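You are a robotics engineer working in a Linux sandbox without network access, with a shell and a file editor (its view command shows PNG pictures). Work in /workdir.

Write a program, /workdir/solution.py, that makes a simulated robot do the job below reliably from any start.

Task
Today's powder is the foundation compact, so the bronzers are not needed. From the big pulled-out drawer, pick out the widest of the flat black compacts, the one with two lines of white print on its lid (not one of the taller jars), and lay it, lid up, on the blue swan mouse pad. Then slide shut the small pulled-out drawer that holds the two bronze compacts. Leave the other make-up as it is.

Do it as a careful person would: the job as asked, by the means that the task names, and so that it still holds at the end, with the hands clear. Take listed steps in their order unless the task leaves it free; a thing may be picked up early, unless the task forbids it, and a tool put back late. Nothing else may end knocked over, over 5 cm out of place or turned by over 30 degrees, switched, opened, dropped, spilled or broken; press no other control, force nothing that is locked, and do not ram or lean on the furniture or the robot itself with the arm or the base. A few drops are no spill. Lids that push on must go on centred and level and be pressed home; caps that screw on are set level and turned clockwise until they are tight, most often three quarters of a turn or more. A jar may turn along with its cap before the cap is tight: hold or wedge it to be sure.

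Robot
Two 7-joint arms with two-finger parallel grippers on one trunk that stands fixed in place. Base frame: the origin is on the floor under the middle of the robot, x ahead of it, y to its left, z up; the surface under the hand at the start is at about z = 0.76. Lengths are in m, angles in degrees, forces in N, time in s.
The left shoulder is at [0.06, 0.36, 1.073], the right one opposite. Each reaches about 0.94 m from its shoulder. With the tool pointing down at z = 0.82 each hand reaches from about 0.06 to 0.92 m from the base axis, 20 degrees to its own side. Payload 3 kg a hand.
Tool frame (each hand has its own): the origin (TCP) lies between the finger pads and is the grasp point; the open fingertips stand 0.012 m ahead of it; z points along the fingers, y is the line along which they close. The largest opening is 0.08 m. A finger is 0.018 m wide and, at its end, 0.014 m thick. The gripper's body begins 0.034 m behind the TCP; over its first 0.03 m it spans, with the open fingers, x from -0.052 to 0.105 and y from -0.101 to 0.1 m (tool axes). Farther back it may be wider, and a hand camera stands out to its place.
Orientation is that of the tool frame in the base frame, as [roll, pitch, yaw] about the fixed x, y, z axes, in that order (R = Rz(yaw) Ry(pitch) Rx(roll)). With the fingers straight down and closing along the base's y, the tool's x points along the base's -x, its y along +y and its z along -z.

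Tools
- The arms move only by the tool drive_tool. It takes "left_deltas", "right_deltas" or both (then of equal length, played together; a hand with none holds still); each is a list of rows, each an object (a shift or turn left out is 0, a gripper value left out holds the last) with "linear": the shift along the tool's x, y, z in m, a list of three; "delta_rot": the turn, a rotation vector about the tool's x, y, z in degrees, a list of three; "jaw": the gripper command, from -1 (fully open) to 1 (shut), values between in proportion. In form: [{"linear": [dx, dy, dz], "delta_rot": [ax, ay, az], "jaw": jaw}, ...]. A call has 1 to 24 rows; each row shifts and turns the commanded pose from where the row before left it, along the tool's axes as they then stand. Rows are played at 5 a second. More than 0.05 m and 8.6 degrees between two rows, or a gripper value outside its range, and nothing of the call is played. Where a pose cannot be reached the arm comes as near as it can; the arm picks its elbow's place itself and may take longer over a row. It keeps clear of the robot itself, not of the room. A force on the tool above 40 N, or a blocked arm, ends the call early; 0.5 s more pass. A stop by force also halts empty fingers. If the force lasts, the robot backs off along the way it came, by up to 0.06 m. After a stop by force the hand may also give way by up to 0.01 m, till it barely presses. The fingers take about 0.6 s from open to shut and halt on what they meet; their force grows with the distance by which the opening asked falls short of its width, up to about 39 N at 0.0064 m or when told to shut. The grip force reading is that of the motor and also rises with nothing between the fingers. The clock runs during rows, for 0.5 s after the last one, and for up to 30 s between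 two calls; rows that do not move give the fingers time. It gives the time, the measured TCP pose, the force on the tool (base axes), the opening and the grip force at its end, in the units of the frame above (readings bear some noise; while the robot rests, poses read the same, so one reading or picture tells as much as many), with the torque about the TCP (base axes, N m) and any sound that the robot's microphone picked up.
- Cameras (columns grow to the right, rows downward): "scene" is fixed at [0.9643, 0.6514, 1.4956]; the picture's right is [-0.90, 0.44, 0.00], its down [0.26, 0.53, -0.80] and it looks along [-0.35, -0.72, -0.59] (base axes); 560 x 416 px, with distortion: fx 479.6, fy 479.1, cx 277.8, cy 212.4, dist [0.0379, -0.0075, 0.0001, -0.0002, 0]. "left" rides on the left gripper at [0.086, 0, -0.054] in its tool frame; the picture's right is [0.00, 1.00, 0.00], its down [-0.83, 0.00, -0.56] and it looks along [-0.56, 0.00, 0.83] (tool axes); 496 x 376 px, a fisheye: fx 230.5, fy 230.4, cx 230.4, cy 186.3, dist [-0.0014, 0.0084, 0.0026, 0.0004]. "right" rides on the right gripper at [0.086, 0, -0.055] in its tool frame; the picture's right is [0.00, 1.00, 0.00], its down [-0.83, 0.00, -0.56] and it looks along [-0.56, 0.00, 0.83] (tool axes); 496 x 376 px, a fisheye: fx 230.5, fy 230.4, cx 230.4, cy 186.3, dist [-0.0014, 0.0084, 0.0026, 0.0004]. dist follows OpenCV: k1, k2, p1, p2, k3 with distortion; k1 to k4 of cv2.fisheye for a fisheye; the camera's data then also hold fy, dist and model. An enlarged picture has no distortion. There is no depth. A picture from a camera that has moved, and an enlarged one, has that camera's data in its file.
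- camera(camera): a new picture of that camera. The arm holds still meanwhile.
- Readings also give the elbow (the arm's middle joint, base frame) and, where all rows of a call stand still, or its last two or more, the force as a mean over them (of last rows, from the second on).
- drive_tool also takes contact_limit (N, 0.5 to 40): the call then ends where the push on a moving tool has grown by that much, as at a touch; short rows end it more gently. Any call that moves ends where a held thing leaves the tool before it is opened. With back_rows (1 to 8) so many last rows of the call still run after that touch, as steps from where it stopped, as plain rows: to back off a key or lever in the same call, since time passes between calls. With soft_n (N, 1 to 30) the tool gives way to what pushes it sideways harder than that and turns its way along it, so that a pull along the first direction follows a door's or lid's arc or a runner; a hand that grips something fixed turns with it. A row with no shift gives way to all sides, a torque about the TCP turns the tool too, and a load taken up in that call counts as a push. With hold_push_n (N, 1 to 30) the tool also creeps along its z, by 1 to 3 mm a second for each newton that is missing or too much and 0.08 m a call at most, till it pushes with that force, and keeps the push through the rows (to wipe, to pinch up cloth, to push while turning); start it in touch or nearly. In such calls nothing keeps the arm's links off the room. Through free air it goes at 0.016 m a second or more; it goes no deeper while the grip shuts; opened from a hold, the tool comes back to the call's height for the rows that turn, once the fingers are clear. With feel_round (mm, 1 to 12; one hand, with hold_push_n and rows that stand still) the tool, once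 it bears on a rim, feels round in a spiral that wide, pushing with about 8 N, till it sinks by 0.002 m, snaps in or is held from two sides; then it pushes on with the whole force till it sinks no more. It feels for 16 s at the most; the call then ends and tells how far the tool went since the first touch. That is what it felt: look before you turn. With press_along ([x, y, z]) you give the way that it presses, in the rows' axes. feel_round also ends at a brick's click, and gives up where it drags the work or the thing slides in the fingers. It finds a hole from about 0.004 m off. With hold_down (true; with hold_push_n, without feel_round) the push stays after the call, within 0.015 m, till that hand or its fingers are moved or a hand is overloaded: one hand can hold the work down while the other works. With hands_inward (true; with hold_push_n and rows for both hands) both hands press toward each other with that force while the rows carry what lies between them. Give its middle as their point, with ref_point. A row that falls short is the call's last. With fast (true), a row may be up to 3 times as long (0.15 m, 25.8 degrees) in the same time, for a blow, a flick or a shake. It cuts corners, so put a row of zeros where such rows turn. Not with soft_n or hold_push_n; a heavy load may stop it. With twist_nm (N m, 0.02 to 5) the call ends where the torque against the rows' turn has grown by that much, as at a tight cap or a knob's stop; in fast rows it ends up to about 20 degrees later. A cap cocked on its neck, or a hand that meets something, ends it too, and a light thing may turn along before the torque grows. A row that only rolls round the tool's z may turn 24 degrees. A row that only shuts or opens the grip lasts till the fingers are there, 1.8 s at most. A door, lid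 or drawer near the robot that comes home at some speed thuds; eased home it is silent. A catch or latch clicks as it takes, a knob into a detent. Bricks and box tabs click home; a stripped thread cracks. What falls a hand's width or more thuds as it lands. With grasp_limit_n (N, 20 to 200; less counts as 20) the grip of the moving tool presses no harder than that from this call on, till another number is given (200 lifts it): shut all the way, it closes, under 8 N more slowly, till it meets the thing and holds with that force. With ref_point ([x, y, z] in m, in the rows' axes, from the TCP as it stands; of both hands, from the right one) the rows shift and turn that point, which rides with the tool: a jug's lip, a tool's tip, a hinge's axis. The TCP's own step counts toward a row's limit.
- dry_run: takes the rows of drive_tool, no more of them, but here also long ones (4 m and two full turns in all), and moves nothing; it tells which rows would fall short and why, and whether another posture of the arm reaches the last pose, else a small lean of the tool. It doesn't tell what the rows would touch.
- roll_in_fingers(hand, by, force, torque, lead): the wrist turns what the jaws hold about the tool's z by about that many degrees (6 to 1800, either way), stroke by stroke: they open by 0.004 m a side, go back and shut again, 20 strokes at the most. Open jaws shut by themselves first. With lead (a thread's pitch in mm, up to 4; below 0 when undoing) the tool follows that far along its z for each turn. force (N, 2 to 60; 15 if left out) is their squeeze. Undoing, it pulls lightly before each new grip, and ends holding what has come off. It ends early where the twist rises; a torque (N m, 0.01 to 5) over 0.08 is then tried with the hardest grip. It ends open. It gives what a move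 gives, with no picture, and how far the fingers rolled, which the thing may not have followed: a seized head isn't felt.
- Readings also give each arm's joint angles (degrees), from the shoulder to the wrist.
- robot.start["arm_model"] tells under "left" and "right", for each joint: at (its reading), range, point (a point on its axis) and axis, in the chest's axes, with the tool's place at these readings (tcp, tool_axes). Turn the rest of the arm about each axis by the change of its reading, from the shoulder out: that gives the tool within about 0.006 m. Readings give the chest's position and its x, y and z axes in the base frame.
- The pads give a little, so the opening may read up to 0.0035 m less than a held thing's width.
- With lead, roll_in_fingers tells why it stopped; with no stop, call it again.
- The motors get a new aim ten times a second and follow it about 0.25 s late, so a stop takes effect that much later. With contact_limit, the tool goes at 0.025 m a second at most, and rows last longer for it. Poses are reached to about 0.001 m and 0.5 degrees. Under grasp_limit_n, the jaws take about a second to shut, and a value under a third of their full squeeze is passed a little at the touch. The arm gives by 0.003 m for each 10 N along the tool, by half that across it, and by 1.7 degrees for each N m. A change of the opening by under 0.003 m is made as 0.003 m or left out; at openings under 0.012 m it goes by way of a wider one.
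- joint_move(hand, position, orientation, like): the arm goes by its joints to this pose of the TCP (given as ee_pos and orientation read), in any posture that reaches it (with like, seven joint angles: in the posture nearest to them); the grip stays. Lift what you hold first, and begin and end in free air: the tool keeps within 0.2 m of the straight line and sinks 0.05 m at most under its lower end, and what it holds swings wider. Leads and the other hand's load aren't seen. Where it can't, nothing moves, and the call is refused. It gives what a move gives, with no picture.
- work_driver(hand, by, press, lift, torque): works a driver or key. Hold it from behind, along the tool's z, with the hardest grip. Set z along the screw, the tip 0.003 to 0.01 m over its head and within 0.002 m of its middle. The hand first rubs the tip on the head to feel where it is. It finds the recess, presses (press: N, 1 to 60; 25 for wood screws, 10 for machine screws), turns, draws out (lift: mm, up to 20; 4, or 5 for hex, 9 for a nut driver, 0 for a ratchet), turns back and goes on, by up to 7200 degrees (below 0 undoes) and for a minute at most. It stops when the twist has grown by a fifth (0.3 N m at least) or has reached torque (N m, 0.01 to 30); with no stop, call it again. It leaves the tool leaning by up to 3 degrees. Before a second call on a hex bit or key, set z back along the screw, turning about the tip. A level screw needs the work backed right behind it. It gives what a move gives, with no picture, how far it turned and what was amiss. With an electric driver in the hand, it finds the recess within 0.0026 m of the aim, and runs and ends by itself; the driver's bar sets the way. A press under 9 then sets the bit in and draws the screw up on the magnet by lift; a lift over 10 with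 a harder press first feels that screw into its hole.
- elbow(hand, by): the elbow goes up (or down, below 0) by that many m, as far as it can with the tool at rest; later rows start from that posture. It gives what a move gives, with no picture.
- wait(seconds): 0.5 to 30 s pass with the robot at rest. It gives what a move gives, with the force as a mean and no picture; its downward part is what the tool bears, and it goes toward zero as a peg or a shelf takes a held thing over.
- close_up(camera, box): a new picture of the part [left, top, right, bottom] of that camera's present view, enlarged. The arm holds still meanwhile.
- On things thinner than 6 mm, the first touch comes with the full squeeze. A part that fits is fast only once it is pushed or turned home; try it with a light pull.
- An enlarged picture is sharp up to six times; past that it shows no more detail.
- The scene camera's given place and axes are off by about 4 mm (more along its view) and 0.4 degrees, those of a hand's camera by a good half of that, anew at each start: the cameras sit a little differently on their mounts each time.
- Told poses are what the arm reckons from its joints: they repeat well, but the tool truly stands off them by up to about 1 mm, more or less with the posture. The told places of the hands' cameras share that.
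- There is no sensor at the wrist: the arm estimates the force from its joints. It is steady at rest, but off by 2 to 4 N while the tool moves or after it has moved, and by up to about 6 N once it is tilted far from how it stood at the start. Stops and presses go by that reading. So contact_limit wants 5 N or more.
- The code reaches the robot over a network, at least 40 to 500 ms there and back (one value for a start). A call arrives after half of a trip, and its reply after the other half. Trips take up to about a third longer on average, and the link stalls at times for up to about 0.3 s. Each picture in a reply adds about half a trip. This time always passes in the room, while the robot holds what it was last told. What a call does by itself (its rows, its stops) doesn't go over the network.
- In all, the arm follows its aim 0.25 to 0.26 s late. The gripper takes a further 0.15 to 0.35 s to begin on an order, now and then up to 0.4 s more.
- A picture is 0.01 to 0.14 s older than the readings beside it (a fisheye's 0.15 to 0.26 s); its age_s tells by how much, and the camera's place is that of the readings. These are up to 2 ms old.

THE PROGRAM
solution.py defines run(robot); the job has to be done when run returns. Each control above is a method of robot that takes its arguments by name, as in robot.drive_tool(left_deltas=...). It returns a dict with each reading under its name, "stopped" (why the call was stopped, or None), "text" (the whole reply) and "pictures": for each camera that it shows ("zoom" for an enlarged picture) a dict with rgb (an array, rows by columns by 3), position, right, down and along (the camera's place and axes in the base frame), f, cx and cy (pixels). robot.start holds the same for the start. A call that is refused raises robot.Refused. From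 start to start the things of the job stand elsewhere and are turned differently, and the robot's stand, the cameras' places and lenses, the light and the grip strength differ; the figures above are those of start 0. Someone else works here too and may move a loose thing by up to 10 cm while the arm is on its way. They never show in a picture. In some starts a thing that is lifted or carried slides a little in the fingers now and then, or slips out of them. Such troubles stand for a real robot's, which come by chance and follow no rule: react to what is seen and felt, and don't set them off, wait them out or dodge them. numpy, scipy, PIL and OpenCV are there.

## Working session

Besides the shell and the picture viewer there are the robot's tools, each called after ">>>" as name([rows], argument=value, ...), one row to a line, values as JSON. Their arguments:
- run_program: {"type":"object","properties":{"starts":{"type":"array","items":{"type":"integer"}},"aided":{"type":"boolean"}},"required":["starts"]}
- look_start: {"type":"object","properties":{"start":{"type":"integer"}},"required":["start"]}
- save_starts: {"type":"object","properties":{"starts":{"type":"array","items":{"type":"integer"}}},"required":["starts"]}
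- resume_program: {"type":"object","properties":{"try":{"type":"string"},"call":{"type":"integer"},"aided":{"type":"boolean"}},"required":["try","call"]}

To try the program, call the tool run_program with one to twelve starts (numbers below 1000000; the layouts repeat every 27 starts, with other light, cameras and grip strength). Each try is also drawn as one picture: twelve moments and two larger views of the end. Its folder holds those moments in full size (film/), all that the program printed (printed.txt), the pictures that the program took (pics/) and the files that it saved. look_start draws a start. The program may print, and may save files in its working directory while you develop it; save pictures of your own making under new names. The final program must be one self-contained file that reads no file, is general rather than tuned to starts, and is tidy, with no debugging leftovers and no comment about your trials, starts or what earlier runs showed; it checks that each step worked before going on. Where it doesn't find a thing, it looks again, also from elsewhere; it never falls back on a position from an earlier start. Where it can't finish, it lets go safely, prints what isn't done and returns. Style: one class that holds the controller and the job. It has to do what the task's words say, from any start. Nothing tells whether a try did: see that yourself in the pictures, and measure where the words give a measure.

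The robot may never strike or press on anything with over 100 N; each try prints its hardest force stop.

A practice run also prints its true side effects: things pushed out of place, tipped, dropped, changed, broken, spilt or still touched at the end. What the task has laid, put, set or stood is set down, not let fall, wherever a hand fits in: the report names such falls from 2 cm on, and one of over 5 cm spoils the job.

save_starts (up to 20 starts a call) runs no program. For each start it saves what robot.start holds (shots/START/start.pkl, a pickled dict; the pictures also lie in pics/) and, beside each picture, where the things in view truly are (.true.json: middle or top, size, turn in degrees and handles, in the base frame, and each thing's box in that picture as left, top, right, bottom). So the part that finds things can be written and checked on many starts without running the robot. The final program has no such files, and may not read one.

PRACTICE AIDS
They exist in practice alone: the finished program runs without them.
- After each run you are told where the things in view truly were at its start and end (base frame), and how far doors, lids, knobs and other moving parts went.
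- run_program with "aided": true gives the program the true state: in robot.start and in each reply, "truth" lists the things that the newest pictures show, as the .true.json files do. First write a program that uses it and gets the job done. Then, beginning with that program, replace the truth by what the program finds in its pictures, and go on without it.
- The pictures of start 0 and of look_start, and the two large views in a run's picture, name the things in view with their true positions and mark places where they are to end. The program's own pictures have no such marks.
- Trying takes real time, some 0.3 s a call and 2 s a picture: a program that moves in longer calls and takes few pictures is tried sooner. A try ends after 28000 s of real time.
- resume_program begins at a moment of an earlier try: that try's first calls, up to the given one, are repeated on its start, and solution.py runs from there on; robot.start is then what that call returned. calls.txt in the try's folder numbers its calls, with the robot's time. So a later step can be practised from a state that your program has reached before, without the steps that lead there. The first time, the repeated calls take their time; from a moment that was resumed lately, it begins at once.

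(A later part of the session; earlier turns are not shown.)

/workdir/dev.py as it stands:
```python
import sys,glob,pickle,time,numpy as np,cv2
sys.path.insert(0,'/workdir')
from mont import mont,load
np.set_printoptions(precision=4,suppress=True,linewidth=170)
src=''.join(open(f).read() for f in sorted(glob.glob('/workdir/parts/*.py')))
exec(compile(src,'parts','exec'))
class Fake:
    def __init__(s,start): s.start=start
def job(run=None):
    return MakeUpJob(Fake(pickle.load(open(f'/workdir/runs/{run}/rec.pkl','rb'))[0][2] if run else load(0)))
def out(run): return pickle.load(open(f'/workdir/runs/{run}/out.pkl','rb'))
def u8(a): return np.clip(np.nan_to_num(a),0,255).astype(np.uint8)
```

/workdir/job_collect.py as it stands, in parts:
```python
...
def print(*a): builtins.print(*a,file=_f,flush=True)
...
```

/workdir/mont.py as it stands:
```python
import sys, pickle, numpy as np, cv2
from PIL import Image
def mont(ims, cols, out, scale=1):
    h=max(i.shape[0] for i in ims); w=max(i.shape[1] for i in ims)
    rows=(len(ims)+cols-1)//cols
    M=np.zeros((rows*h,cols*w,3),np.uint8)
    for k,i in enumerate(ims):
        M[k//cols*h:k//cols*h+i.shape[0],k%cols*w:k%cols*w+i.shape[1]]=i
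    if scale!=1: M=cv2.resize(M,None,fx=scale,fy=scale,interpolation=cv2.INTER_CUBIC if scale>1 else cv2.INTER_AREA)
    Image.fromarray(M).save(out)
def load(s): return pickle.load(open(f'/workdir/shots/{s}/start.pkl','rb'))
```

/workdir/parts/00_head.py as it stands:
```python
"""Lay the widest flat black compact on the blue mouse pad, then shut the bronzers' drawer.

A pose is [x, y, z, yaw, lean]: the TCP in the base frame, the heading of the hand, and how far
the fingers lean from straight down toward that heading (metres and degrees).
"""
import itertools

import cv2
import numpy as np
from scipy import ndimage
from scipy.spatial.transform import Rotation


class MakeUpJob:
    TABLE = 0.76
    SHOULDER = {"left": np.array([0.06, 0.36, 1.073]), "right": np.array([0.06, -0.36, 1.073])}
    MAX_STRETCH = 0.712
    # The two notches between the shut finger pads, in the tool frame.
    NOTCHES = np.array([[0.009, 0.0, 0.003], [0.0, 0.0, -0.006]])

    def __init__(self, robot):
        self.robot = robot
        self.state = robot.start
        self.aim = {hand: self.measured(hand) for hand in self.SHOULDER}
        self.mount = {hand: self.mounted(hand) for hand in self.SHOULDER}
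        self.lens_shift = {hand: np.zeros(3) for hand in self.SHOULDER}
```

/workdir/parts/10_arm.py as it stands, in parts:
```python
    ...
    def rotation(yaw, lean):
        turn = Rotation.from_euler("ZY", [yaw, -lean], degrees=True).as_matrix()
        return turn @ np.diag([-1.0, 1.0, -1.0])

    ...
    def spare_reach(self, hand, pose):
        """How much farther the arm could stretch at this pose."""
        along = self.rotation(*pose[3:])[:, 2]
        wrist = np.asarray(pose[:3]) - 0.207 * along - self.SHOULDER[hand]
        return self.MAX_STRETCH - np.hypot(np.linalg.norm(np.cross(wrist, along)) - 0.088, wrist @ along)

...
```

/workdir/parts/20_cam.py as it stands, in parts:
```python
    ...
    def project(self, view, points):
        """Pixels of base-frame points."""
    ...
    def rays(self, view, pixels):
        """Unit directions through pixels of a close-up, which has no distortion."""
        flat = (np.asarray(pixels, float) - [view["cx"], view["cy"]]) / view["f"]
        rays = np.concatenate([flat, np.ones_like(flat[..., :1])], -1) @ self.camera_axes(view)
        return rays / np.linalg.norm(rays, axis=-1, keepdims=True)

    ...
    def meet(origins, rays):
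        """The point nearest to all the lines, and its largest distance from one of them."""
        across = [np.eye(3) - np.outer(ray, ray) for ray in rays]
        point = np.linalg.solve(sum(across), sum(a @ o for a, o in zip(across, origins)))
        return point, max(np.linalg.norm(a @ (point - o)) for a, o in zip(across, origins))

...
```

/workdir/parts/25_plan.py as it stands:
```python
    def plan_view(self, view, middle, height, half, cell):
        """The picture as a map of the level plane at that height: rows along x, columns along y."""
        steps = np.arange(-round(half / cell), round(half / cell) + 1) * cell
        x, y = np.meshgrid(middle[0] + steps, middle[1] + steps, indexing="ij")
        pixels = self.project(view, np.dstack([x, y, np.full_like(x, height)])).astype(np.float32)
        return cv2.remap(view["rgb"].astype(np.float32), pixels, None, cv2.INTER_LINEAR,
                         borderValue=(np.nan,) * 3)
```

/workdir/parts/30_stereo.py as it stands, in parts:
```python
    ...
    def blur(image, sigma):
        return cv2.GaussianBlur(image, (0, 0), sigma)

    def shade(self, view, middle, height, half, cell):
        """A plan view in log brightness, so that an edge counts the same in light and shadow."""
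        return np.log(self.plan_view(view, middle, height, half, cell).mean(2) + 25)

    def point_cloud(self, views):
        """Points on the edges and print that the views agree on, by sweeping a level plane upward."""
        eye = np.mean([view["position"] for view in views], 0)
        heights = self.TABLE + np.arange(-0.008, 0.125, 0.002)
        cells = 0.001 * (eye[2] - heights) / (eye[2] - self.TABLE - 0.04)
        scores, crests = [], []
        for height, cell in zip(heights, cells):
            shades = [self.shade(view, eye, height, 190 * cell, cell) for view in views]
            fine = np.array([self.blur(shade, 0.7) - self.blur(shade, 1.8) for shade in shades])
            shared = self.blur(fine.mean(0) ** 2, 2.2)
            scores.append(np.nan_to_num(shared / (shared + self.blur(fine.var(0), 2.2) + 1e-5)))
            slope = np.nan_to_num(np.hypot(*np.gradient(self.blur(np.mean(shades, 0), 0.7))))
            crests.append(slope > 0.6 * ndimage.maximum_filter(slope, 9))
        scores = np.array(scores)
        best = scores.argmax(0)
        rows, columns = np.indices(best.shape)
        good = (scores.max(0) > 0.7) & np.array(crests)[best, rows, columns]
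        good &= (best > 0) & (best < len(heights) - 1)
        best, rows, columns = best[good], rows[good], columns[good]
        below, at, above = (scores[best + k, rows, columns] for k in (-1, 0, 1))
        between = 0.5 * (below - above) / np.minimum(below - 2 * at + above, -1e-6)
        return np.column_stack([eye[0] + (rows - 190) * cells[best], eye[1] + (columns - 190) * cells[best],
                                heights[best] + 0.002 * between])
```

View /workdir/v/a.png

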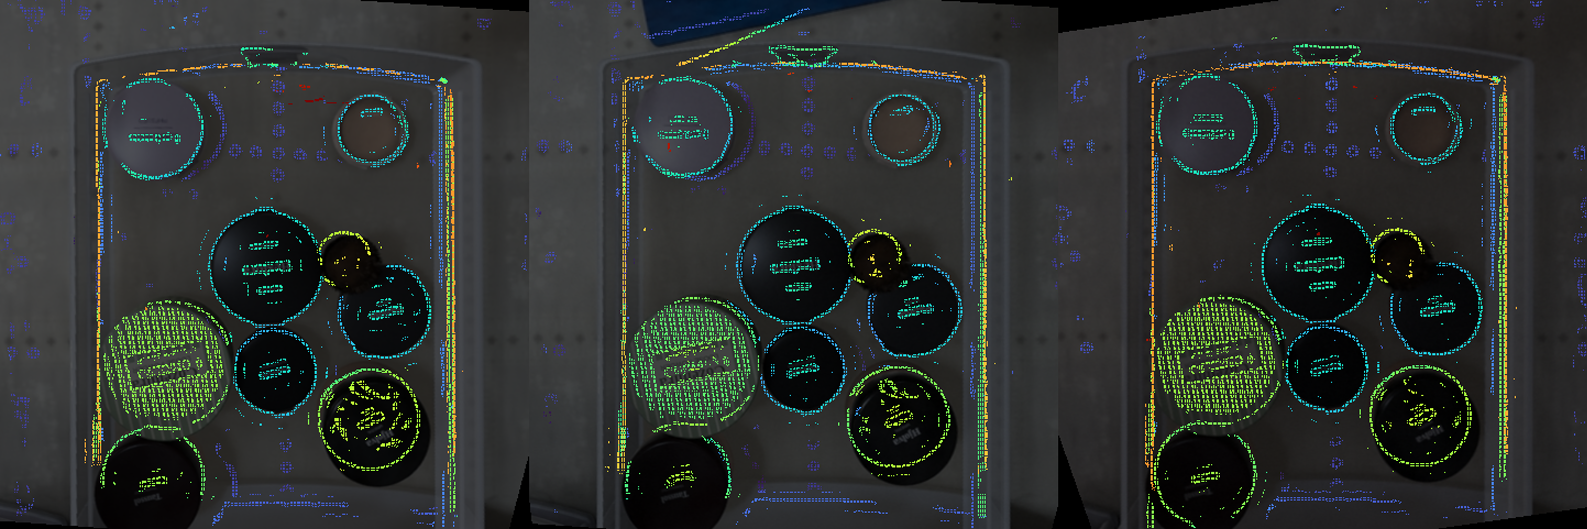

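```bash
cd /workdir && python3 - <<'E'
p='parts/30_stereo.py'; s=open(p).read()
s=s.replace('''            crests.append(slope > 0.6 * ndimage.maximum_filter(slope, 9))
''','''            crests.append((slope > 0.6 * ndimage.maximum_filter(slope, 9))
                          & (slope > 0.15 * ndimage.maximum_filter(slope, 21)))
''')
s=s.replace('''        return np.column_stack([eye[0] + (rows - 190) * cells[best], eye[1] + (columns - 190) * cells[best],
                                heights[best] + 0.002 * between])
''','''        cloud = np.column_stack([eye[0] + (rows - 190) * cells[best], eye[1] + (columns - 190) * cells[best],
                                 heights[best] + 0.002 * between])
        return cloud[cKDTree(cloud).query_ball_point(cloud, 0.005, return_length=True) >= 7]

    def dark_discs(self, views, middle, height):
        """Rough middles and radii of the round dark things that lie at about that height."""
        shade = np.nanmedian([self.shade(view, middle, height, 0.17, 0.001) for view in views], 0)
        ground = np.nanpercentile(shade, 70)
        shade = self.blur(np.nan_to_num(shade, nan=ground), 1.2)
        dark = (shade < ground - 0.4).astype(np.float32)
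        slope = np.array(np.gradient(shade))
        slope /= np.maximum(np.hypot(*slope), 0.08)
        offsets = np.mgrid[-50:51, -50:51].astype(np.float32)
        distance = np.hypot(*offsets) + 1e-6
        radii, votes = np.arange(24, 47), []
        for radius in radii:
            ring, disc = np.exp(-(distance - radius) ** 2), 1.0 * (distance < radius - 2)
            outward = sum(cv2.filter2D(s, -1, ring * o / distance / ring.sum()) for s, o in zip(slope, offsets))
            votes.append(outward * (cv2.filter2D(dark, -1, disc / disc.sum()) > 0.6))
        votes, discs = np.array(votes), []
        while votes.max() > 0.4:
            size, row, column = np.unravel_index(votes.argmax(), votes.shape)
            discs.append((middle[:2] + 0.001 * (np.array([row, column]) - 170), 0.001 * radii[size]))
            votes[:, max(row - 25, 0):row + 26, max(column - 25, 0):column + 26] = 0
        return discs

    def fit_rim(self, views, middle, radius, height):
        """The circle through a dark disc's outline in all the views, or None."""
        angles = np.radians(np.arange(0, 360, 3))
        spokes = np.column_stack([np.cos(angles), np.sin(angles)])
        reach = radius + np.arange(-0.006, 0.006, 0.0002)
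        samples = middle + spokes[:, None] * reach[:, None]
        samples = np.dstack([samples, np.full(samples.shape[:2], height)])
        edge = []
        for view in views:
            pixels = self.project(view, samples).astype(np.float32)
            profile = cv2.remap(view["rgb"].mean(2).astype(np.float32), pixels, None, cv2.INTER_LINEAR)
            rise = ndimage.gaussian_filter1d(profile, 3, axis=1, order=1)
            sharp = rise.max(1) > 0.4 * np.percentile(rise.max(1), 75)
            edge += list(samples[np.arange(len(angles)), rise.argmax(1), :2][sharp])
        if len(edge) < 120:
            return None
        fit = least_squares(lambda c: np.linalg.norm(edge - c[:2], axis=1) - c[2], [*middle, radius],
                            loss="cauchy", f_scale=0.0004)
        return fit.x if np.sum(np.abs(fit.fun) < 0.0012) > 120 else None

    def black_lids(self, views, cloud):
        """Each round black thing under the views: the middle of its top, its radius and its print."""
        lids, eye = [], np.mean([view["position"] for view in views], 0)
        for middle, radius in self.dark_discs(views, eye, self.TABLE + 0.02):
            distance = np.linalg.norm(cloud[:, :2] - middle, axis=1)
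            rim, face = cloud[np.abs(distance - radius) < 0.004], cloud[distance < 0.65 * radius]
            circle = self.fit_rim(views, middle, radius, np.median(rim[:, 2])) if len(rim) > 40 else None
            if circle is None:
                continue
            top = np.median(face[:, 2]) if len(face) > 30 else np.median(rim[:, 2]) + 0.007
            colours = np.array([self.plan_view(view, circle, top, 0.65 * circle[2], 0.0005) for view in views])
            red, green, blue = np.nanmedian(colours, (0, 1, 2)) + 10
            grey = np.nanmedian(colours.mean(3), 0)
            letters = np.mean(grey > ndimage.grey_opening(grey, 9) + 20)
            if red < 1.35 * min(green, blue):
                lids.append({"top": np.array([*circle[:2], top]), "radius": circle[2], "print": letters})
        return lids
''')
open(p,'w').write(s)
p='parts/00_head.py'; s=open(p).read()
s=s.replace("from scipy.spatial.transform","from scipy.optimize import least_squares\nfrom scipy.spatial import cKDTree\nfrom scipy.spatial.transform")
open(p,'w').write(s)
E
cat > /tmp/a.py <<'E'
import sys; sys.path.insert(0,'/workdir')
from dev import *
j=job(); ims=[]
for run in ('013_start13','013_start19','013_start22','013_start5'):
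    o=out(run); C=np.array(o['T']['large black compact']['centre']); t=time.time()
    P=j.point_cloud(o['tri']); t1=time.time()
    print(run,len(j.dark_discs(o['tri'],C,0.78)))
    for l in j.black_lids(o['tri'],P): print('  ',((l['top']-[C[0],C[1],0])*1e3).round(1),round(l['radius']*1e3,1),round(l['print'],3))
    print(t1-t,time.time()-t1)
E
python3 /tmp/a.py
```

```text
013_start13 6
   [ 73.3   6.9 789.1] 28.5 0.09
   [  2.4   1.3 793.4] 38.6 0.104
   [ 32.2  82.3 790.4] 31.6 0.08
   [147.1 -76.5 810.1] 35.0 0.04
3.2581379413604736 0.688145637512207
013_start19 6
   [ 72.    6.1 791.5] 28.7 0.094
   [  0.9   0.9 793.8] 38.7 0.102
   [105.3  71.4 814.9] 34.9 0.052
   [ 31.4  82.4 791.7] 31.5 0.078
   [145.8 -78.7 813.5] 35.4 0.047
2.3856360912323 0.7009034156799316
013_start22 5
   [ 70.8   2.4 789.6] 28.2 0.079
   [ -0.   -2.9 794.4] 38.3 0.089
   [ 30.2  77.6 790.8] 31.3 0.073
2.3806114196777344 0.7189342975616455
013_start5 5
   [ 74.2   6.3 791.3] 28.0 0.088
   [  3.9   0.6 796. ] 38.3 0.075
   [ 33.5  78.8 795.6] 31.1 0.075
2.316661834716797 0.6561241149902344
```

```bash
cd /workdir && wc -l parts/*.py && ls runs | tail -6 && python3 -c "import dev; print('parts load')"
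```

```text
   28 parts/00_head.py
   73 parts/10_arm.py
   82 parts/20_cam.py
    8 parts/25_plan.py
   96 parts/30_stereo.py
  287 total
011_start5
012_start13
013_start13
013_start19
013_start22
013_start5
parts load
```

```bash
cd /workdir && cat > parts/40_grasp.py <<'E'

    # -------------------------------------------------------- grasp planning

    def obstacles(self, cloud, lid):
        """Whatever stands round the compact, as columns of points from the floor up."""
        floor = lid["top"][2] - self.THICKNESS
        distance = np.linalg.norm(cloud[:, :2] - lid["top"][:2], axis=1)
        own = (distance < lid["radius"] + 0.0035) & (cloud[:, 2] < lid["top"][2] + 0.01)
        tops = cloud[~own & (cloud[:, 2] > floor + 0.005)]
        columns = np.concatenate([tops - [0, 0, drop] for drop in np.arange(0, 0.1, 0.008)])
        columns = columns[columns[:, 2] > floor]
        _, kept = np.unique(np.round(columns / [0.002, 0.002, 0.004]), axis=0, return_index=True)
        return columns[kept]

    def hand_gaps(self, pose, points, boxes):
        """Each point's distance from the room that the hand sweeps on its way in; below 0 inside it."""
        x, y, z = ((points - pose[:3]) @ self.rotation(*pose[3:])).T
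        gaps = []
        for x_low, x_high, y_low, y_high, z_tip in boxes:
            out = np.array([np.maximum(x_low - x, x - x_high),
                            np.maximum(y_low - np.abs(y), np.abs(y) - y_high), z - z_tip])
            gaps.append(np.linalg.norm(np.maximum(out, 0), axis=0) + np.minimum(out.max(0), 0))
        return np.min(gaps, 0)

    @staticmethod
    def clearance(gaps):
        """The least of the gaps, leaving out a few that may be stray points."""
        return np.partition(np.append(gaps, [1.0] * 4), 3)[3]

    def plan_grasp(self, hand, lid, points, failed=()):
        """The reachable grasp across the compact that leaves the hand the most room, and that room."""
        grip = lid["top"] - [0, 0, self.GRIP_DEPTH]
        points = points[np.linalg.norm(points[:, :2] - grip[:2], axis=1) < 0.14]
        bearing, options = self.bearing(hand, grip), []
        for wind, lean in itertools.product(np.arange(-180, 91, 4), np.arange(-24, 25, 4)):
            pose = np.array([*grip, bearing + wind, lean])
            tried = any(np.linalg.norm(p[:2] - grip[:2]) < 0.01 and abs(p[3] - pose[3]) < 10 for p in failed)
            if tried or self.spare_reach(hand, pose) < 0:
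                continue
            gaps = self.hand_gaps(pose, points, self.OPEN_HAND)
            room = self.clearance(gaps)
            crowding = np.log1p(np.exp(-np.maximum(gaps, 0) / 0.003).sum())
            merit = 1000 * min(room, 0.008) - 0.5 * crowding - 0.08 * abs(lean) - 0.005 * abs(wind)
            options.append((merit, room, pose))
        if not options:
            return None, -1.0
        _, room, pose = max(options, key=lambda option: option[0])
        return pose, room
E
python3 - <<'E'
p='/workdir/parts/00_head.py'; s=open(p).read()
s=s.replace('''
    def __init__''','''    # The hand as boxes in the tool frame: x from, x to, |y| from, |y| to, z of the leading face.
    BODY = [(-0.021, 0.021, -1, 0.102, -0.034), (-0.053, 0, -1, 0.017, -0.045), (0, 0.111, -1, 0.016, -0.048)]
    OPEN_HAND = BODY + [(-0.009, 0.009, 0.036, 0.055, 0.012), (-0.01, 0.01, 0.036, 0.06, -0.01),
                        (-0.011, 0.011, 0.036, 0.067, -0.017)]
    THICKNESS = 0.02
    GRIP_DEPTH = 0.005

    def __init__''')
open(p,'w').write(s)
E
cat > /tmp/a.py <<'E'
import sys; sys.path.insert(0,'/workdir')
from dev import *
j=job(); ims=[]
for run in ('013_start13','013_start19','013_start22'):
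    o=out(run); C=np.array(o['T']['large black compact']['centre'])
    P=j.point_cloud(o['tri']); lid=max([l for l in j.black_lids(o['tri'],P) if l['top'][2]<0.802],key=lambda l:l['radius'])
    t=time.time(); pts=j.obstacles(P,lid); pose,room=j.plan_grasp('left',lid,pts); print(run,len(pts),pose,room,time.time()-t)
    for lean in (0,12):
        print('  ',lean,[(y,round(1e3*j.clearance(j.hand_gaps(np.array([*(lid['top']-[0,0,0.005]),y,lean]),pts,j.OPEN_HAND)),1)) for y in range(-76,-20,6)])
    print('  ',[(y,round(1e3*j.clearance(j.hand_gaps(np.array([*(lid['top']-[0,0,0.005]),y,0]),pts,j.OPEN_HAND)))) for y in range(-200,90,10)])
E
python3 /tmp/a.py | sed 's/np.float64//g'
```

```text
013_start13 16421 [  0.8204   0.0263   0.7884 -43.6969  12.    ] 0.0008020133803032306 0.1569662094116211
   0 [(-76, (-4.4)), (-70, (-5.3)), (-64, (-4.2)), (-58, (-0.9)), (-52, (2.7)), (-46, (5.1)), (-40, (3.4)), (-34, (1.6)), (-28, (-0.2)), (-22, (-4.0))]
   12 [(-76, (-4.6)), (-70, (-5.6)), (-64, (-4.6)), (-58, (-2.0)), (-52, (0.7)), (-46, (0.7)), (-40, (0.5)), (-34, (-1.3)), (-28, (-7.9)), (-22, (-11.2))]
   [(-200, -5), (-190, -8), (-180, -6), (-170, -8), (-160, -7), (-150, -8), (-140, -8), (-130, -8), (-120, -5), (-110, -3), (-100, -5), (-90, -5), (-80, -5), (-70, -5), (-60, -2), (-50, 4), (-40, 3), (-30, 0), (-20, -5), (-10, -8), (0, -6), (10, -8), (20, -7), (30, -8), (40, -8), (50, -8), (60, -5), (70, -3), (80, -5)]
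013_start19 15709 [  0.8189   0.0259   0.7888 -47.7587  12.    ] 0.0030805102922115343 0.14094066619873047
   0 [(-76, (-4.6)), (-70, (-3.1)), (-64, (-2.4)), (-58, (-1.3)), (-52, (3.5)), (-46, (8.1)), (-40, (7.4)), (-34, (3.4)), (-28, (-0.2)), (-22, (-3.9))]
   12 [(-76, (-4.7)), (-70, (-3.0)), (-64, (-2.1)), (-58, (-1.1)), (-52, (0.4)), (-46, (3.7)), (-40, (0.9)), (-34, (-3.9)), (-28, (-4.8)), (-22, (-7.6))]
   [(-200, -5), (-190, -8), (-180, -9), (-170, -9), (-160, -7), (-150, -8), (-140, -6), (-130, -6), (-120, -3), (-110, -2), (-100, -6), (-90, -5), (-80, -5), (-70, -3), (-60, -2), (-50, 5), (-40, 7), (-30, 1), (-20, -5), (-10, -8), (0, -9), (10, -9), (20, -7), (30, -8), (40, -6), (50, -6), (60, -3), (70, -2), (80, -6)]
013_start22 18392 [  0.718    0.2221   0.7894 -55.8373 -16.    ] 0.0006978721654938395 0.7625012397766113
   0 [(-76, (-16.6)), (-70, (-14.5)), (-64, (-12.4)), (-58, (-10.5)), (-52, (-8.7)), (-46, (-7.0)), (-40, (-5.4)), (-34, (-5.2)), (-28, (-7.1)), (-22, (-9.1))]
   12 [(-76, (-15.0)), (-70, (-16.7)), (-64, (-17.4)), (-58, (-19.3)), (-52, (-20.4)), (-46, (-20.4)), (-40, (-20.2)), (-34, (-20.0)), (-28, (-18.9)), (-22, (-18.1))]
   [(-200, -11), (-190, -14), (-180, -16), (-170, -13), (-160, -10), (-150, -8), (-140, -7), (-130, -8), (-120, -11), (-110, -15), (-100, -18), (-90, -21), (-80, -18), (-70, -14), (-60, -11), (-50, -8), (-40, -5), (-30, -6), (-20, -10), (-10, -13), (0, -15), (10, -12), (20, -9), (30, -8), (40, -7), (50, -8), (60, -11), (70, -15), (80, -18)]
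```

```bash
cd /workdir && python3 - <<'E'
p='parts/40_grasp.py'; s=open(p).read()
a=s.index('    def obstacles'); b=s.index('    @staticmethod\n    def clearance')
s=s[:a]+'''    def obstacles(self, cloud, lid):
        """The tops of whatever stands round the compact."""
        floor = lid["top"][2] - self.THICKNESS
        distance = np.linalg.norm(cloud[:, :2] - lid["top"][:2], axis=1)
        own = (distance < lid["radius"] + 0.0035) & (cloud[:, 2] < lid["top"][2] + 0.01)
        tops = cloud[~own & (cloud[:, 2] > floor + 0.005)]
        return tops[np.unique(np.round(tops / 0.002), axis=0, return_index=True)[1]]

    def hand_gaps(self, pose, tops, boxes):
        """How far each obstacle stands from the room that the hand sweeps on its way in; below 0 inside."""
        columns = np.array([tops] * 3)
        columns[..., 2] -= [[0], [0.5], [1]] * np.maximum(tops[:, 2] - pose[2] + 0.012, 0)
        x, y, z = np.moveaxis((columns - pose[:3]) @ self.rotation(*pose[3:]), -1, 0)
        gaps = []
        for x_low, x_high, y_low, y_high, z_tip in boxes:
            out = np.array([np.maximum(x_low - x, x - x_high),
                            np.maximum(y_low - np.abs(y), np.abs(y) - y_high), z - z_tip])
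            gaps.append(np.linalg.norm(np.maximum(out, 0), axis=0) + np.minimum(out.max(0), 0))
        return np.min(gaps, (0, 1))

'''+s[b:]
s=s.replace('lid, points, failed','lid, tops, failed').replace('points = points[np.linalg.norm(points[:, :2]','tops = tops[np.linalg.norm(tops[:, :2]').replace('self.hand_gaps(pose, points,','self.hand_gaps(pose, tops,')
s=s.replace("[1.0] * 4), 3)[3]","[1.0] * 6), 5)[5]")
open(p,'w').write(s)
p='parts/30_stereo.py'; s=open(p).read()
s=s.replace("half, cell).mean(2) + 25)","half, cell).max(2) + 25)").replace('view["rgb"].mean(2).astype(np.float32), pixels','view["rgb"].max(2).astype(np.float32), pixels')
open(p,'w').write(s)
E
cat > parts/35_table.py <<'E'

    # ------------------------------------------------------ the table's top

    def table_map(self, view, height):
        """The whole table in plan, its colours divided by those of the cloth."""
        colours = self.plan_view(view, self.TABLE_MIDDLE, height, 0.72, 0.004) + 4
        return colours / np.nanmedian(colours[125:205, 80:280], (0, 1))

    def table_point(self, cells):
        return self.TABLE_MIDDLE + 0.004 * (np.asarray(cells) - 180)

    def pad_outline(self, views):
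        """The corners of the blue pad from what the views together show of it, or None."""
        blue = np.zeros((361, 361), bool)
        for view in views:
            colours = self.table_map(view, self.TABLE + 0.004)
            red, green, cold = np.moveaxis(colours, -1, 0)
            blue |= (cold > 1.7 * red) & (cold > 1.25 * green) & (cold > 0.2)
        blue = ndimage.binary_opening(blue, np.ones((2, 2)))
        patches, count = ndimage.label(ndimage.binary_dilation(blue, iterations=5))
        sizes = ndimage.sum(blue, patches, np.arange(count + 1))
        if sizes.max() < 250:
            return None
        cells = np.argwhere(blue & (patches == sizes.argmax())).astype(np.float32)
        return self.table_point(cv2.boxPoints(cv2.minAreaRect(cells)))

    @staticmethod
    def depth_inside(outline, point):
        return cv2.pointPolygonTest(np.float32(outline), (float(point[0]), float(point[1])), True)

    def dark_places(self, views):
        """Where the views agree that something black lies on the table, the biggest heap first."""
        brightness = np.array([self.table_map(view, self.TABLE + 0.03).max(2) for view in views])
        seen = np.isfinite(brightness).sum(0)
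        darkness = self.blur(((brightness < 0.4).sum(0) / np.maximum(seen, 2)) ** 2, 5)
        darkness[:95] = 0
        places = []
        while len(places) < 4 and darkness.max() > 0.08:
            row, column = np.unravel_index(darkness.argmax(), darkness.shape)
            places.append(self.table_point([row, column]))
            darkness[max(row - 30, 0):row + 31, max(column - 30, 0):column + 31] = 0
        return places
E
sed -i 's/    TABLE = 0.76/    TABLE = 0.76\n    TABLE_MIDDLE = np.array([0.55, 0.0])/' parts/00_head.py
cat > /tmp/a.py <<'E'
import sys; sys.path.insert(0,'/workdir')
from dev import *
import json,warnings; warnings.simplefilter('ignore')
j=job(); ims=[]
def truth(s):
    T={}
    for f in glob.glob(f'shots/{s}/**/*.true.json',recursive=True):
        d=json.load(open(f)); d=d if isinstance(d,list) else next(v for v in d.values() if isinstance(v,list))
        for t in d: T.setdefault(t['name'],t)
    return T
for s in range(34):
    st=load(s); T=truth(s); P=np.array(T['swan mouse pad'].get('top',T['swan mouse pad'].get('centre')))[:2]; C=np.array(T['large black compact']['centre'])[:2]
    V=list(st['pictures'].values()); r=[]
    for vs in ([st['pictures']['scene']],V):
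        o=j.pad_outline(vs)
        r.append(None if o is None else (((o.mean(0)-P)*1e3).round().astype(int).tolist(),sorted([round(1e3*np.linalg.norm(o[k]-o[k+1])) for k in (0,1)])))
    print(s,r,[((p-C)*1e3).round().astype(int).tolist() for p in j.dark_places(V)[:2]],round(np.linalg.norm(P-[0.06,0.36]),3),C[0])
for run in ('013_start13','013_start19','013_start22','013_start5'):
    o=out(run); V=[o['S'],o['SR'],o['scene']]; T=o['T']; P=np.array(T['swan mouse pad'].get('top',T['swan mouse pad'].get('centre')))[:2]; C=np.array(T['large black compact']['centre'])[:2]
    q=j.pad_outline(V); print(run,((q.mean(0)-P)*1e3).round(),sorted([round(1e3*np.linalg.norm(q[k]-q[k+1])) for k in (0,1)]),[((p-C)*1e3).round().astype(int).tolist() for p in j.dark_places(V)])
E
python3 /tmp/a.py
```

```text
0 [([-6, -1], [174, 208]), ([-2, 0], [177, 216])] [[110, 77], [-14, 33]] 0.475 0.768
1 [([0, -3], [172, 209]), ([1, -2], [175, 209])] [[544, -341], [-496, -513]] 0.434 0.718
2 [([-8, 14], [173, 206]), ([-4, 6], [190, 212])] [[4, 39], [128, 75]] 0.566 0.718
3 [([11, 3], [174, 208]), ([5, 1], [186, 208])] [[-530, 203], [-502, 79]] 0.6 0.768
4 [([-2, -3], [178, 210]), ([-2, -3], [178, 211])] [[6, 39], [150, -73]] 0.813 0.768
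5 [([3, 7], [176, 207]), ([4, 5], [180, 212])] [[-508, 213], [4, 41]] 0.575 0.718
6 [([-8, 3], [174, 209]), ([-4, 1], [183, 209])] [[-368, -461], [104, 71]] 0.403 0.718
7 [([19, 40], [99, 205]), ([7, 4], [177, 219])] [[112, 75], [-12, 27]] 0.807 0.718
8 [([2, -5], [176, 209]), ([1, -2], [179, 214])] [[-558, 299], [10, 55]] 0.585 0.768
9 [([-8, 15], [148, 216]), ([3, 3], [185, 214])] [[-508, 115], [112, 75]] 0.641 0.718
10 [([-6, -6], [175, 212]), ([-5, -6], [176, 213])] [[-508, 235], [-4, 31]] 0.414 0.718
11 [([0, 7], [173, 205]), ([0, 1], [174, 217])] [[-506, 133], [118, 77]] 0.588 0.768
12 [([2, 4], [172, 207]), ([2, 0], [172, 215])] [[-496, 251], [0, 35]] 0.466 0.718
13 [([-5, -11], [174, 208]), ([-3, -7], [184, 214])] [[4, 43], [128, 75]] 0.559 0.818
14 [([-3, -7], [176, 210]), ([-3, -4], [179, 216])] [[-558, 137], [114, 73]] 0.749 0.768
15 [([-6, -1], [173, 215]), ([-4, 2], [181, 220])] [[104, 73], [-304, 545]] 0.683 0.718
16 [([1, -5], [178, 209]), ([-2, -2], [182, 217])] [[-504, 223], [116, 79]] 0.373 0.718
17 [([-4, -10], [176, 210]), ([-3, -6], [182, 214])] [[-550, -423], [-2, 21]] 0.488 0.768
18 [([8, -2], [177, 213]), ([5, -3], [181, 216])] [[-508, 231], [-508, 107]] 0.428 0.718
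19 [([0, -5], [177, 211]), ([-1, -1], [180, 220])] [[-504, 127], [112, 75]] 0.609 0.818
20 [([16, -1], [173, 206]), ([7, 0], [184, 221])] [[-496, 351], [4, 39]] 0.46 0.718
21 [([4, -7], [178, 208]), ([0, -5], [182, 217])] [[434, 171], [310, 167]] 0.481 0.768
22 [([-4, -1], [174, 185]), ([3, 3], [179, 213])] [[12, 47], [136, 75]] 0.389 0.718
23 [([2, -2], [175, 210]), ([1, -2], [178, 210])] [[4, 39], [-480, 175]] 0.423 0.718
24 [([9, 7], [177, 209]), ([9, 7], [177, 209])] [[-372, -945], [108, 75]] 0.416 0.718
25 [None, ([37, -2], [127, 172])] [[-558, 43], [-522, 371]] 0.691 0.768
26 [([-5, 3], [176, 197]), ([0, -3], [177, 211])] [[-416, -305], [108, 67]] 0.482 0.718
27 [([7, -4], [175, 211]), ([8, -4], [177, 210])] [[-518, 181], [114, 73]] 0.475 0.768
28 [([-3, -11], [175, 212]), ([-2, -6], [177, 222])] [[-508, -433], [112, 79]] 0.434 0.718
29 [([-4, -8], [173, 219]), ([-3, -7], [176, 221])] [[112, 71], [-488, 203]] 0.566 0.718
30 [([3, 3], [174, 209]), ([0, 2], [180, 209])] [[110, 71], [-558, 183]] 0.6 0.768
31 [([-5, -7], [175, 209]), ([-2, -3], [180, 217])] [[2, 27], [126, 71]] 0.813 0.768
32 [([-5, -11], [174, 210]), ([-2, -6], [182, 216])] [[0, 9], [124, 69]] 0.575 0.718
33 [([-8, -9], [176, 212]), ([-3, -2], [176, 229])] [[-4, 27], [-504, -465]] 0.403 0.718
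013_start13 [-5. -7.] [184, 212] [[4, 51], [-188, -293], [188, 179], [-588, 119]]
013_start19 [-2. -2.] [177, 218] [[-532, 243], [116, 75], [-8, 31], [-580, 119]]
013_start22 [-1.  3.] [178, 213] [[16, 63], [140, 79], [436, 359], [276, -405]]
013_start5 [1. 4.] [190, 212] [[-508, 81], [4, 41], [-508, 205], [128, 69]]
```

```bash
cd /workdir && python3 - <<'E'
p='parts/35_table.py'; s=open(p).read()
a=s.index('    def dark_places')
s=s[:a]+'''    def dark_places(self, views):
        """Where the views agree that something black lies on the table, the biggest heap first."""
        votes, seen = 0, 0
        for view in views:
            brightness = self.table_map(view, self.TABLE + 0.03).max(2)
            patches, _ = ndimage.label(brightness < 0.4)
            votes += (patches > 0) & ~np.isin(patches, patches[:90])
            seen += np.isfinite(brightness)
        darkness, places = self.blur((votes / np.maximum(seen, 2)) ** 2, 8), []
        while len(places) < 4 and darkness.max() > 0.04:
            row, column = np.unravel_index(darkness.argmax(), darkness.shape)
            places.append(self.table_point([row, column]))
            darkness[max(row - 35, 0):row + 36, max(column - 35, 0):column + 36] = 0
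        return places
'''
open(p,'w').write(s)
E
cat > parts/45_knob.py <<'E'

    # --------------------------------------------------- bronzers and knobs

    def bronzers(self, views):
        """The middle of the biggest bronze mass that the views agree on, or None."""
        grid = np.moveaxis(np.mgrid[0.5:1.15:0.01, -0.6:0.6:0.01, 0.8:1.15:0.01], 0, -1)
        votes = []
        for view in views:
            colours = view["rgb"] + 5.0
            lit = colours[colours.max(2) > np.percentile(colours.max(2), 50)]
            red, green, blue = np.moveaxis(colours / np.median(lit, 0), -1, 0)
            bronze = (red > 1.25 * green) & (green > 1.1 * blue) & (red > 1.55 * blue) & (red > 0.3)
            pixels = self.project(view, grid)
            votes.append(ndimage.map_coordinates(1.0 * bronze, [pixels[..., 1], pixels[..., 0]], order=1))
        votes = np.sort(votes, 0)
        mass = ndimage.gaussian_filter(votes[-2] + 2 * votes.prod(0), (2.5, 2.5, 1))
        return grid[np.unravel_index(mass.argmax(), mass.shape)] if mass.max() > 0.08 else None

    def ovals(self, view):
        """Ray and apparent width of each dark grey oval in a close-up."""
        colours = self.blur(view["rgb"].astype(np.float32), 1.0)
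        colours /= np.percentile(colours, 70, axis=(0, 1))
        found = []
        for level in np.arange(0.85, 0.25, -0.04):
            dark = cv2.morphologyEx(np.uint8(colours.max(2) < level), cv2.MORPH_OPEN, np.ones((5, 5)))
            for outline in cv2.findContours(dark, cv2.RETR_LIST, cv2.CHAIN_APPROX_NONE)[0]:
                if not 50 < len(outline) < 400:
                    continue
                middle, (short, long), angle = cv2.fitEllipse(outline)
                spin = Rotation.from_euler("z", angle, degrees=True).as_matrix()[:2, :2]
                off = np.linalg.norm((outline[:, 0] - middle) @ spin / [short / 2, long / 2], axis=1).std()
                inside = cv2.drawContours(np.zeros_like(dark), [outline], 0, 1, -1) > 0
                tint = np.median(colours[inside], 0)
                if off < 0.05 and 1.2 < long / short < 4 and abs(angle - 90) < 35 and tint.max() < 1.3 * tint.min():
                    ends = self.rays(view, middle + np.outer([-0.5, 0.5], long * spin[:, 1]))
                    found.append((self.rays(view, middle), np.linalg.norm(ends[1] - ends[0]), off))
        ovals = []
        for ray, width, _ in sorted(found, key=lambda oval: oval[2]):
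            if all(np.linalg.norm(ray - other) > 0.4 * width for other, _ in ovals):
                ovals.append((ray, width))
        return ovals

    def knobs(self, views):
        """The places of the drawer knobs that two close-ups both show."""
        origins, knobs = [view["position"] for view in views], []
        for pair in itertools.product(*(self.ovals(view) for view in views)):
            point, miss = self.meet(origins, [ray for ray, _ in pair])
            widths = [width * (point - origin) @ ray for origin, (ray, width) in zip(origins, pair)]
            if miss < 0.0025 and 0.022 < min(widths) and max(widths) < min(0.055, 1.25 * min(widths)):
                knobs.append(point)
        return np.reshape(knobs, (-1, 3))
E
cat > /tmp/a.py <<'E'
import sys; sys.path.insert(0,'/workdir')
from dev import *
import warnings; warnings.simplefilter('ignore')
j=job(); ims=[]
S=[]
for run in ('013_start13','013_start19','013_start22','013_start5'):
    o=out(run); S.append((run,[o['S'],o['SR'],o['scene']],o['knob'],o['T']))
for s in (10,3):
    L=pickle.load(open(f'runs/011_start{s}/log.pkl','rb')); D={t:p for t,c,p,st in L}
    S.append((s,[D['S'],D['SR'],load(s)['pictures']['scene']],[D['H0z'],D['H1z']],D['T']))
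for run,V,KV,T in S:
    K=np.array(T['upper narrow unit middle drawer']['handles'][0]); C=np.array(T['large black compact']['centre'])[:2]
    t=time.time(); b=j.bronzers(V); b2=j.bronzers(V[:2]); b3=j.bronzers(KV); f=lambda b:None if b is None else ((b-K)*1e3).round().astype(int).tolist()
    print(run,f(b),f(b2),f(b3),[((p-C)*1e3).round().astype(int).tolist() for p in j.dark_places(V)])
    KV=[dict(v,position=np.array(v['position'])) for v in KV]
    print('    ',f(j.knobs(KV)),round(time.time()-t,1))
    for v in KV:
        im=v['rgb'].copy()
        for r,w in j.ovals(v): cv2.circle(im,tuple(int(a) for a in j.project(v,v['position']+r)),int(w*v['f']/2),(255,0,0),1)
        ims.append(im)
mont(ims[:8],4,'v/a.png',0.75)
E
python3 /tmp/a.py
```

```text
013_start13 None [152, -19, -15] [302, -39, -95] [[4, 27], [-188, -297], [188, 179], [120, -201]]
     [[1, 1, -3], [154, -6, 50]] 0.9
013_start19 [142, -9, -5] [162, -19, -15] [302, -39, -95] [[8, 27], [148, -177], [152, 79], [212, 511]]
     [[147, -6, 52], [-4, 1, 0]] 0.8
013_start22 [162, -39, -25] [92, 11, -5] [402, -39, -155] [[16, 27], [268, -405], [436, 343], [-176, -293]]
     [[144, -6, 51], [-5, 1, 0]] 0.8
013_start5 None None [402, -49, -135] [[12, 25], [224, -227], [288, 461], [156, -75]]
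     [[146, -3, 53], [-4, 3, 1]] 0.9
10 [92, 1, -5] [82, 1, -5] [182, -29, -35] [[4, 23], [-168, -289], [148, 75], [352, 255]]
     [[146, -5, 50], [-3, 1, -2]] 0.9
3 [132, -19, -15] [112, -19, -5] [282, -39, -75] [[10, 35], [154, 95], [298, 123], [394, -529]]
     [[149, -5, 51], [151, -4, -174]] 0.8
```

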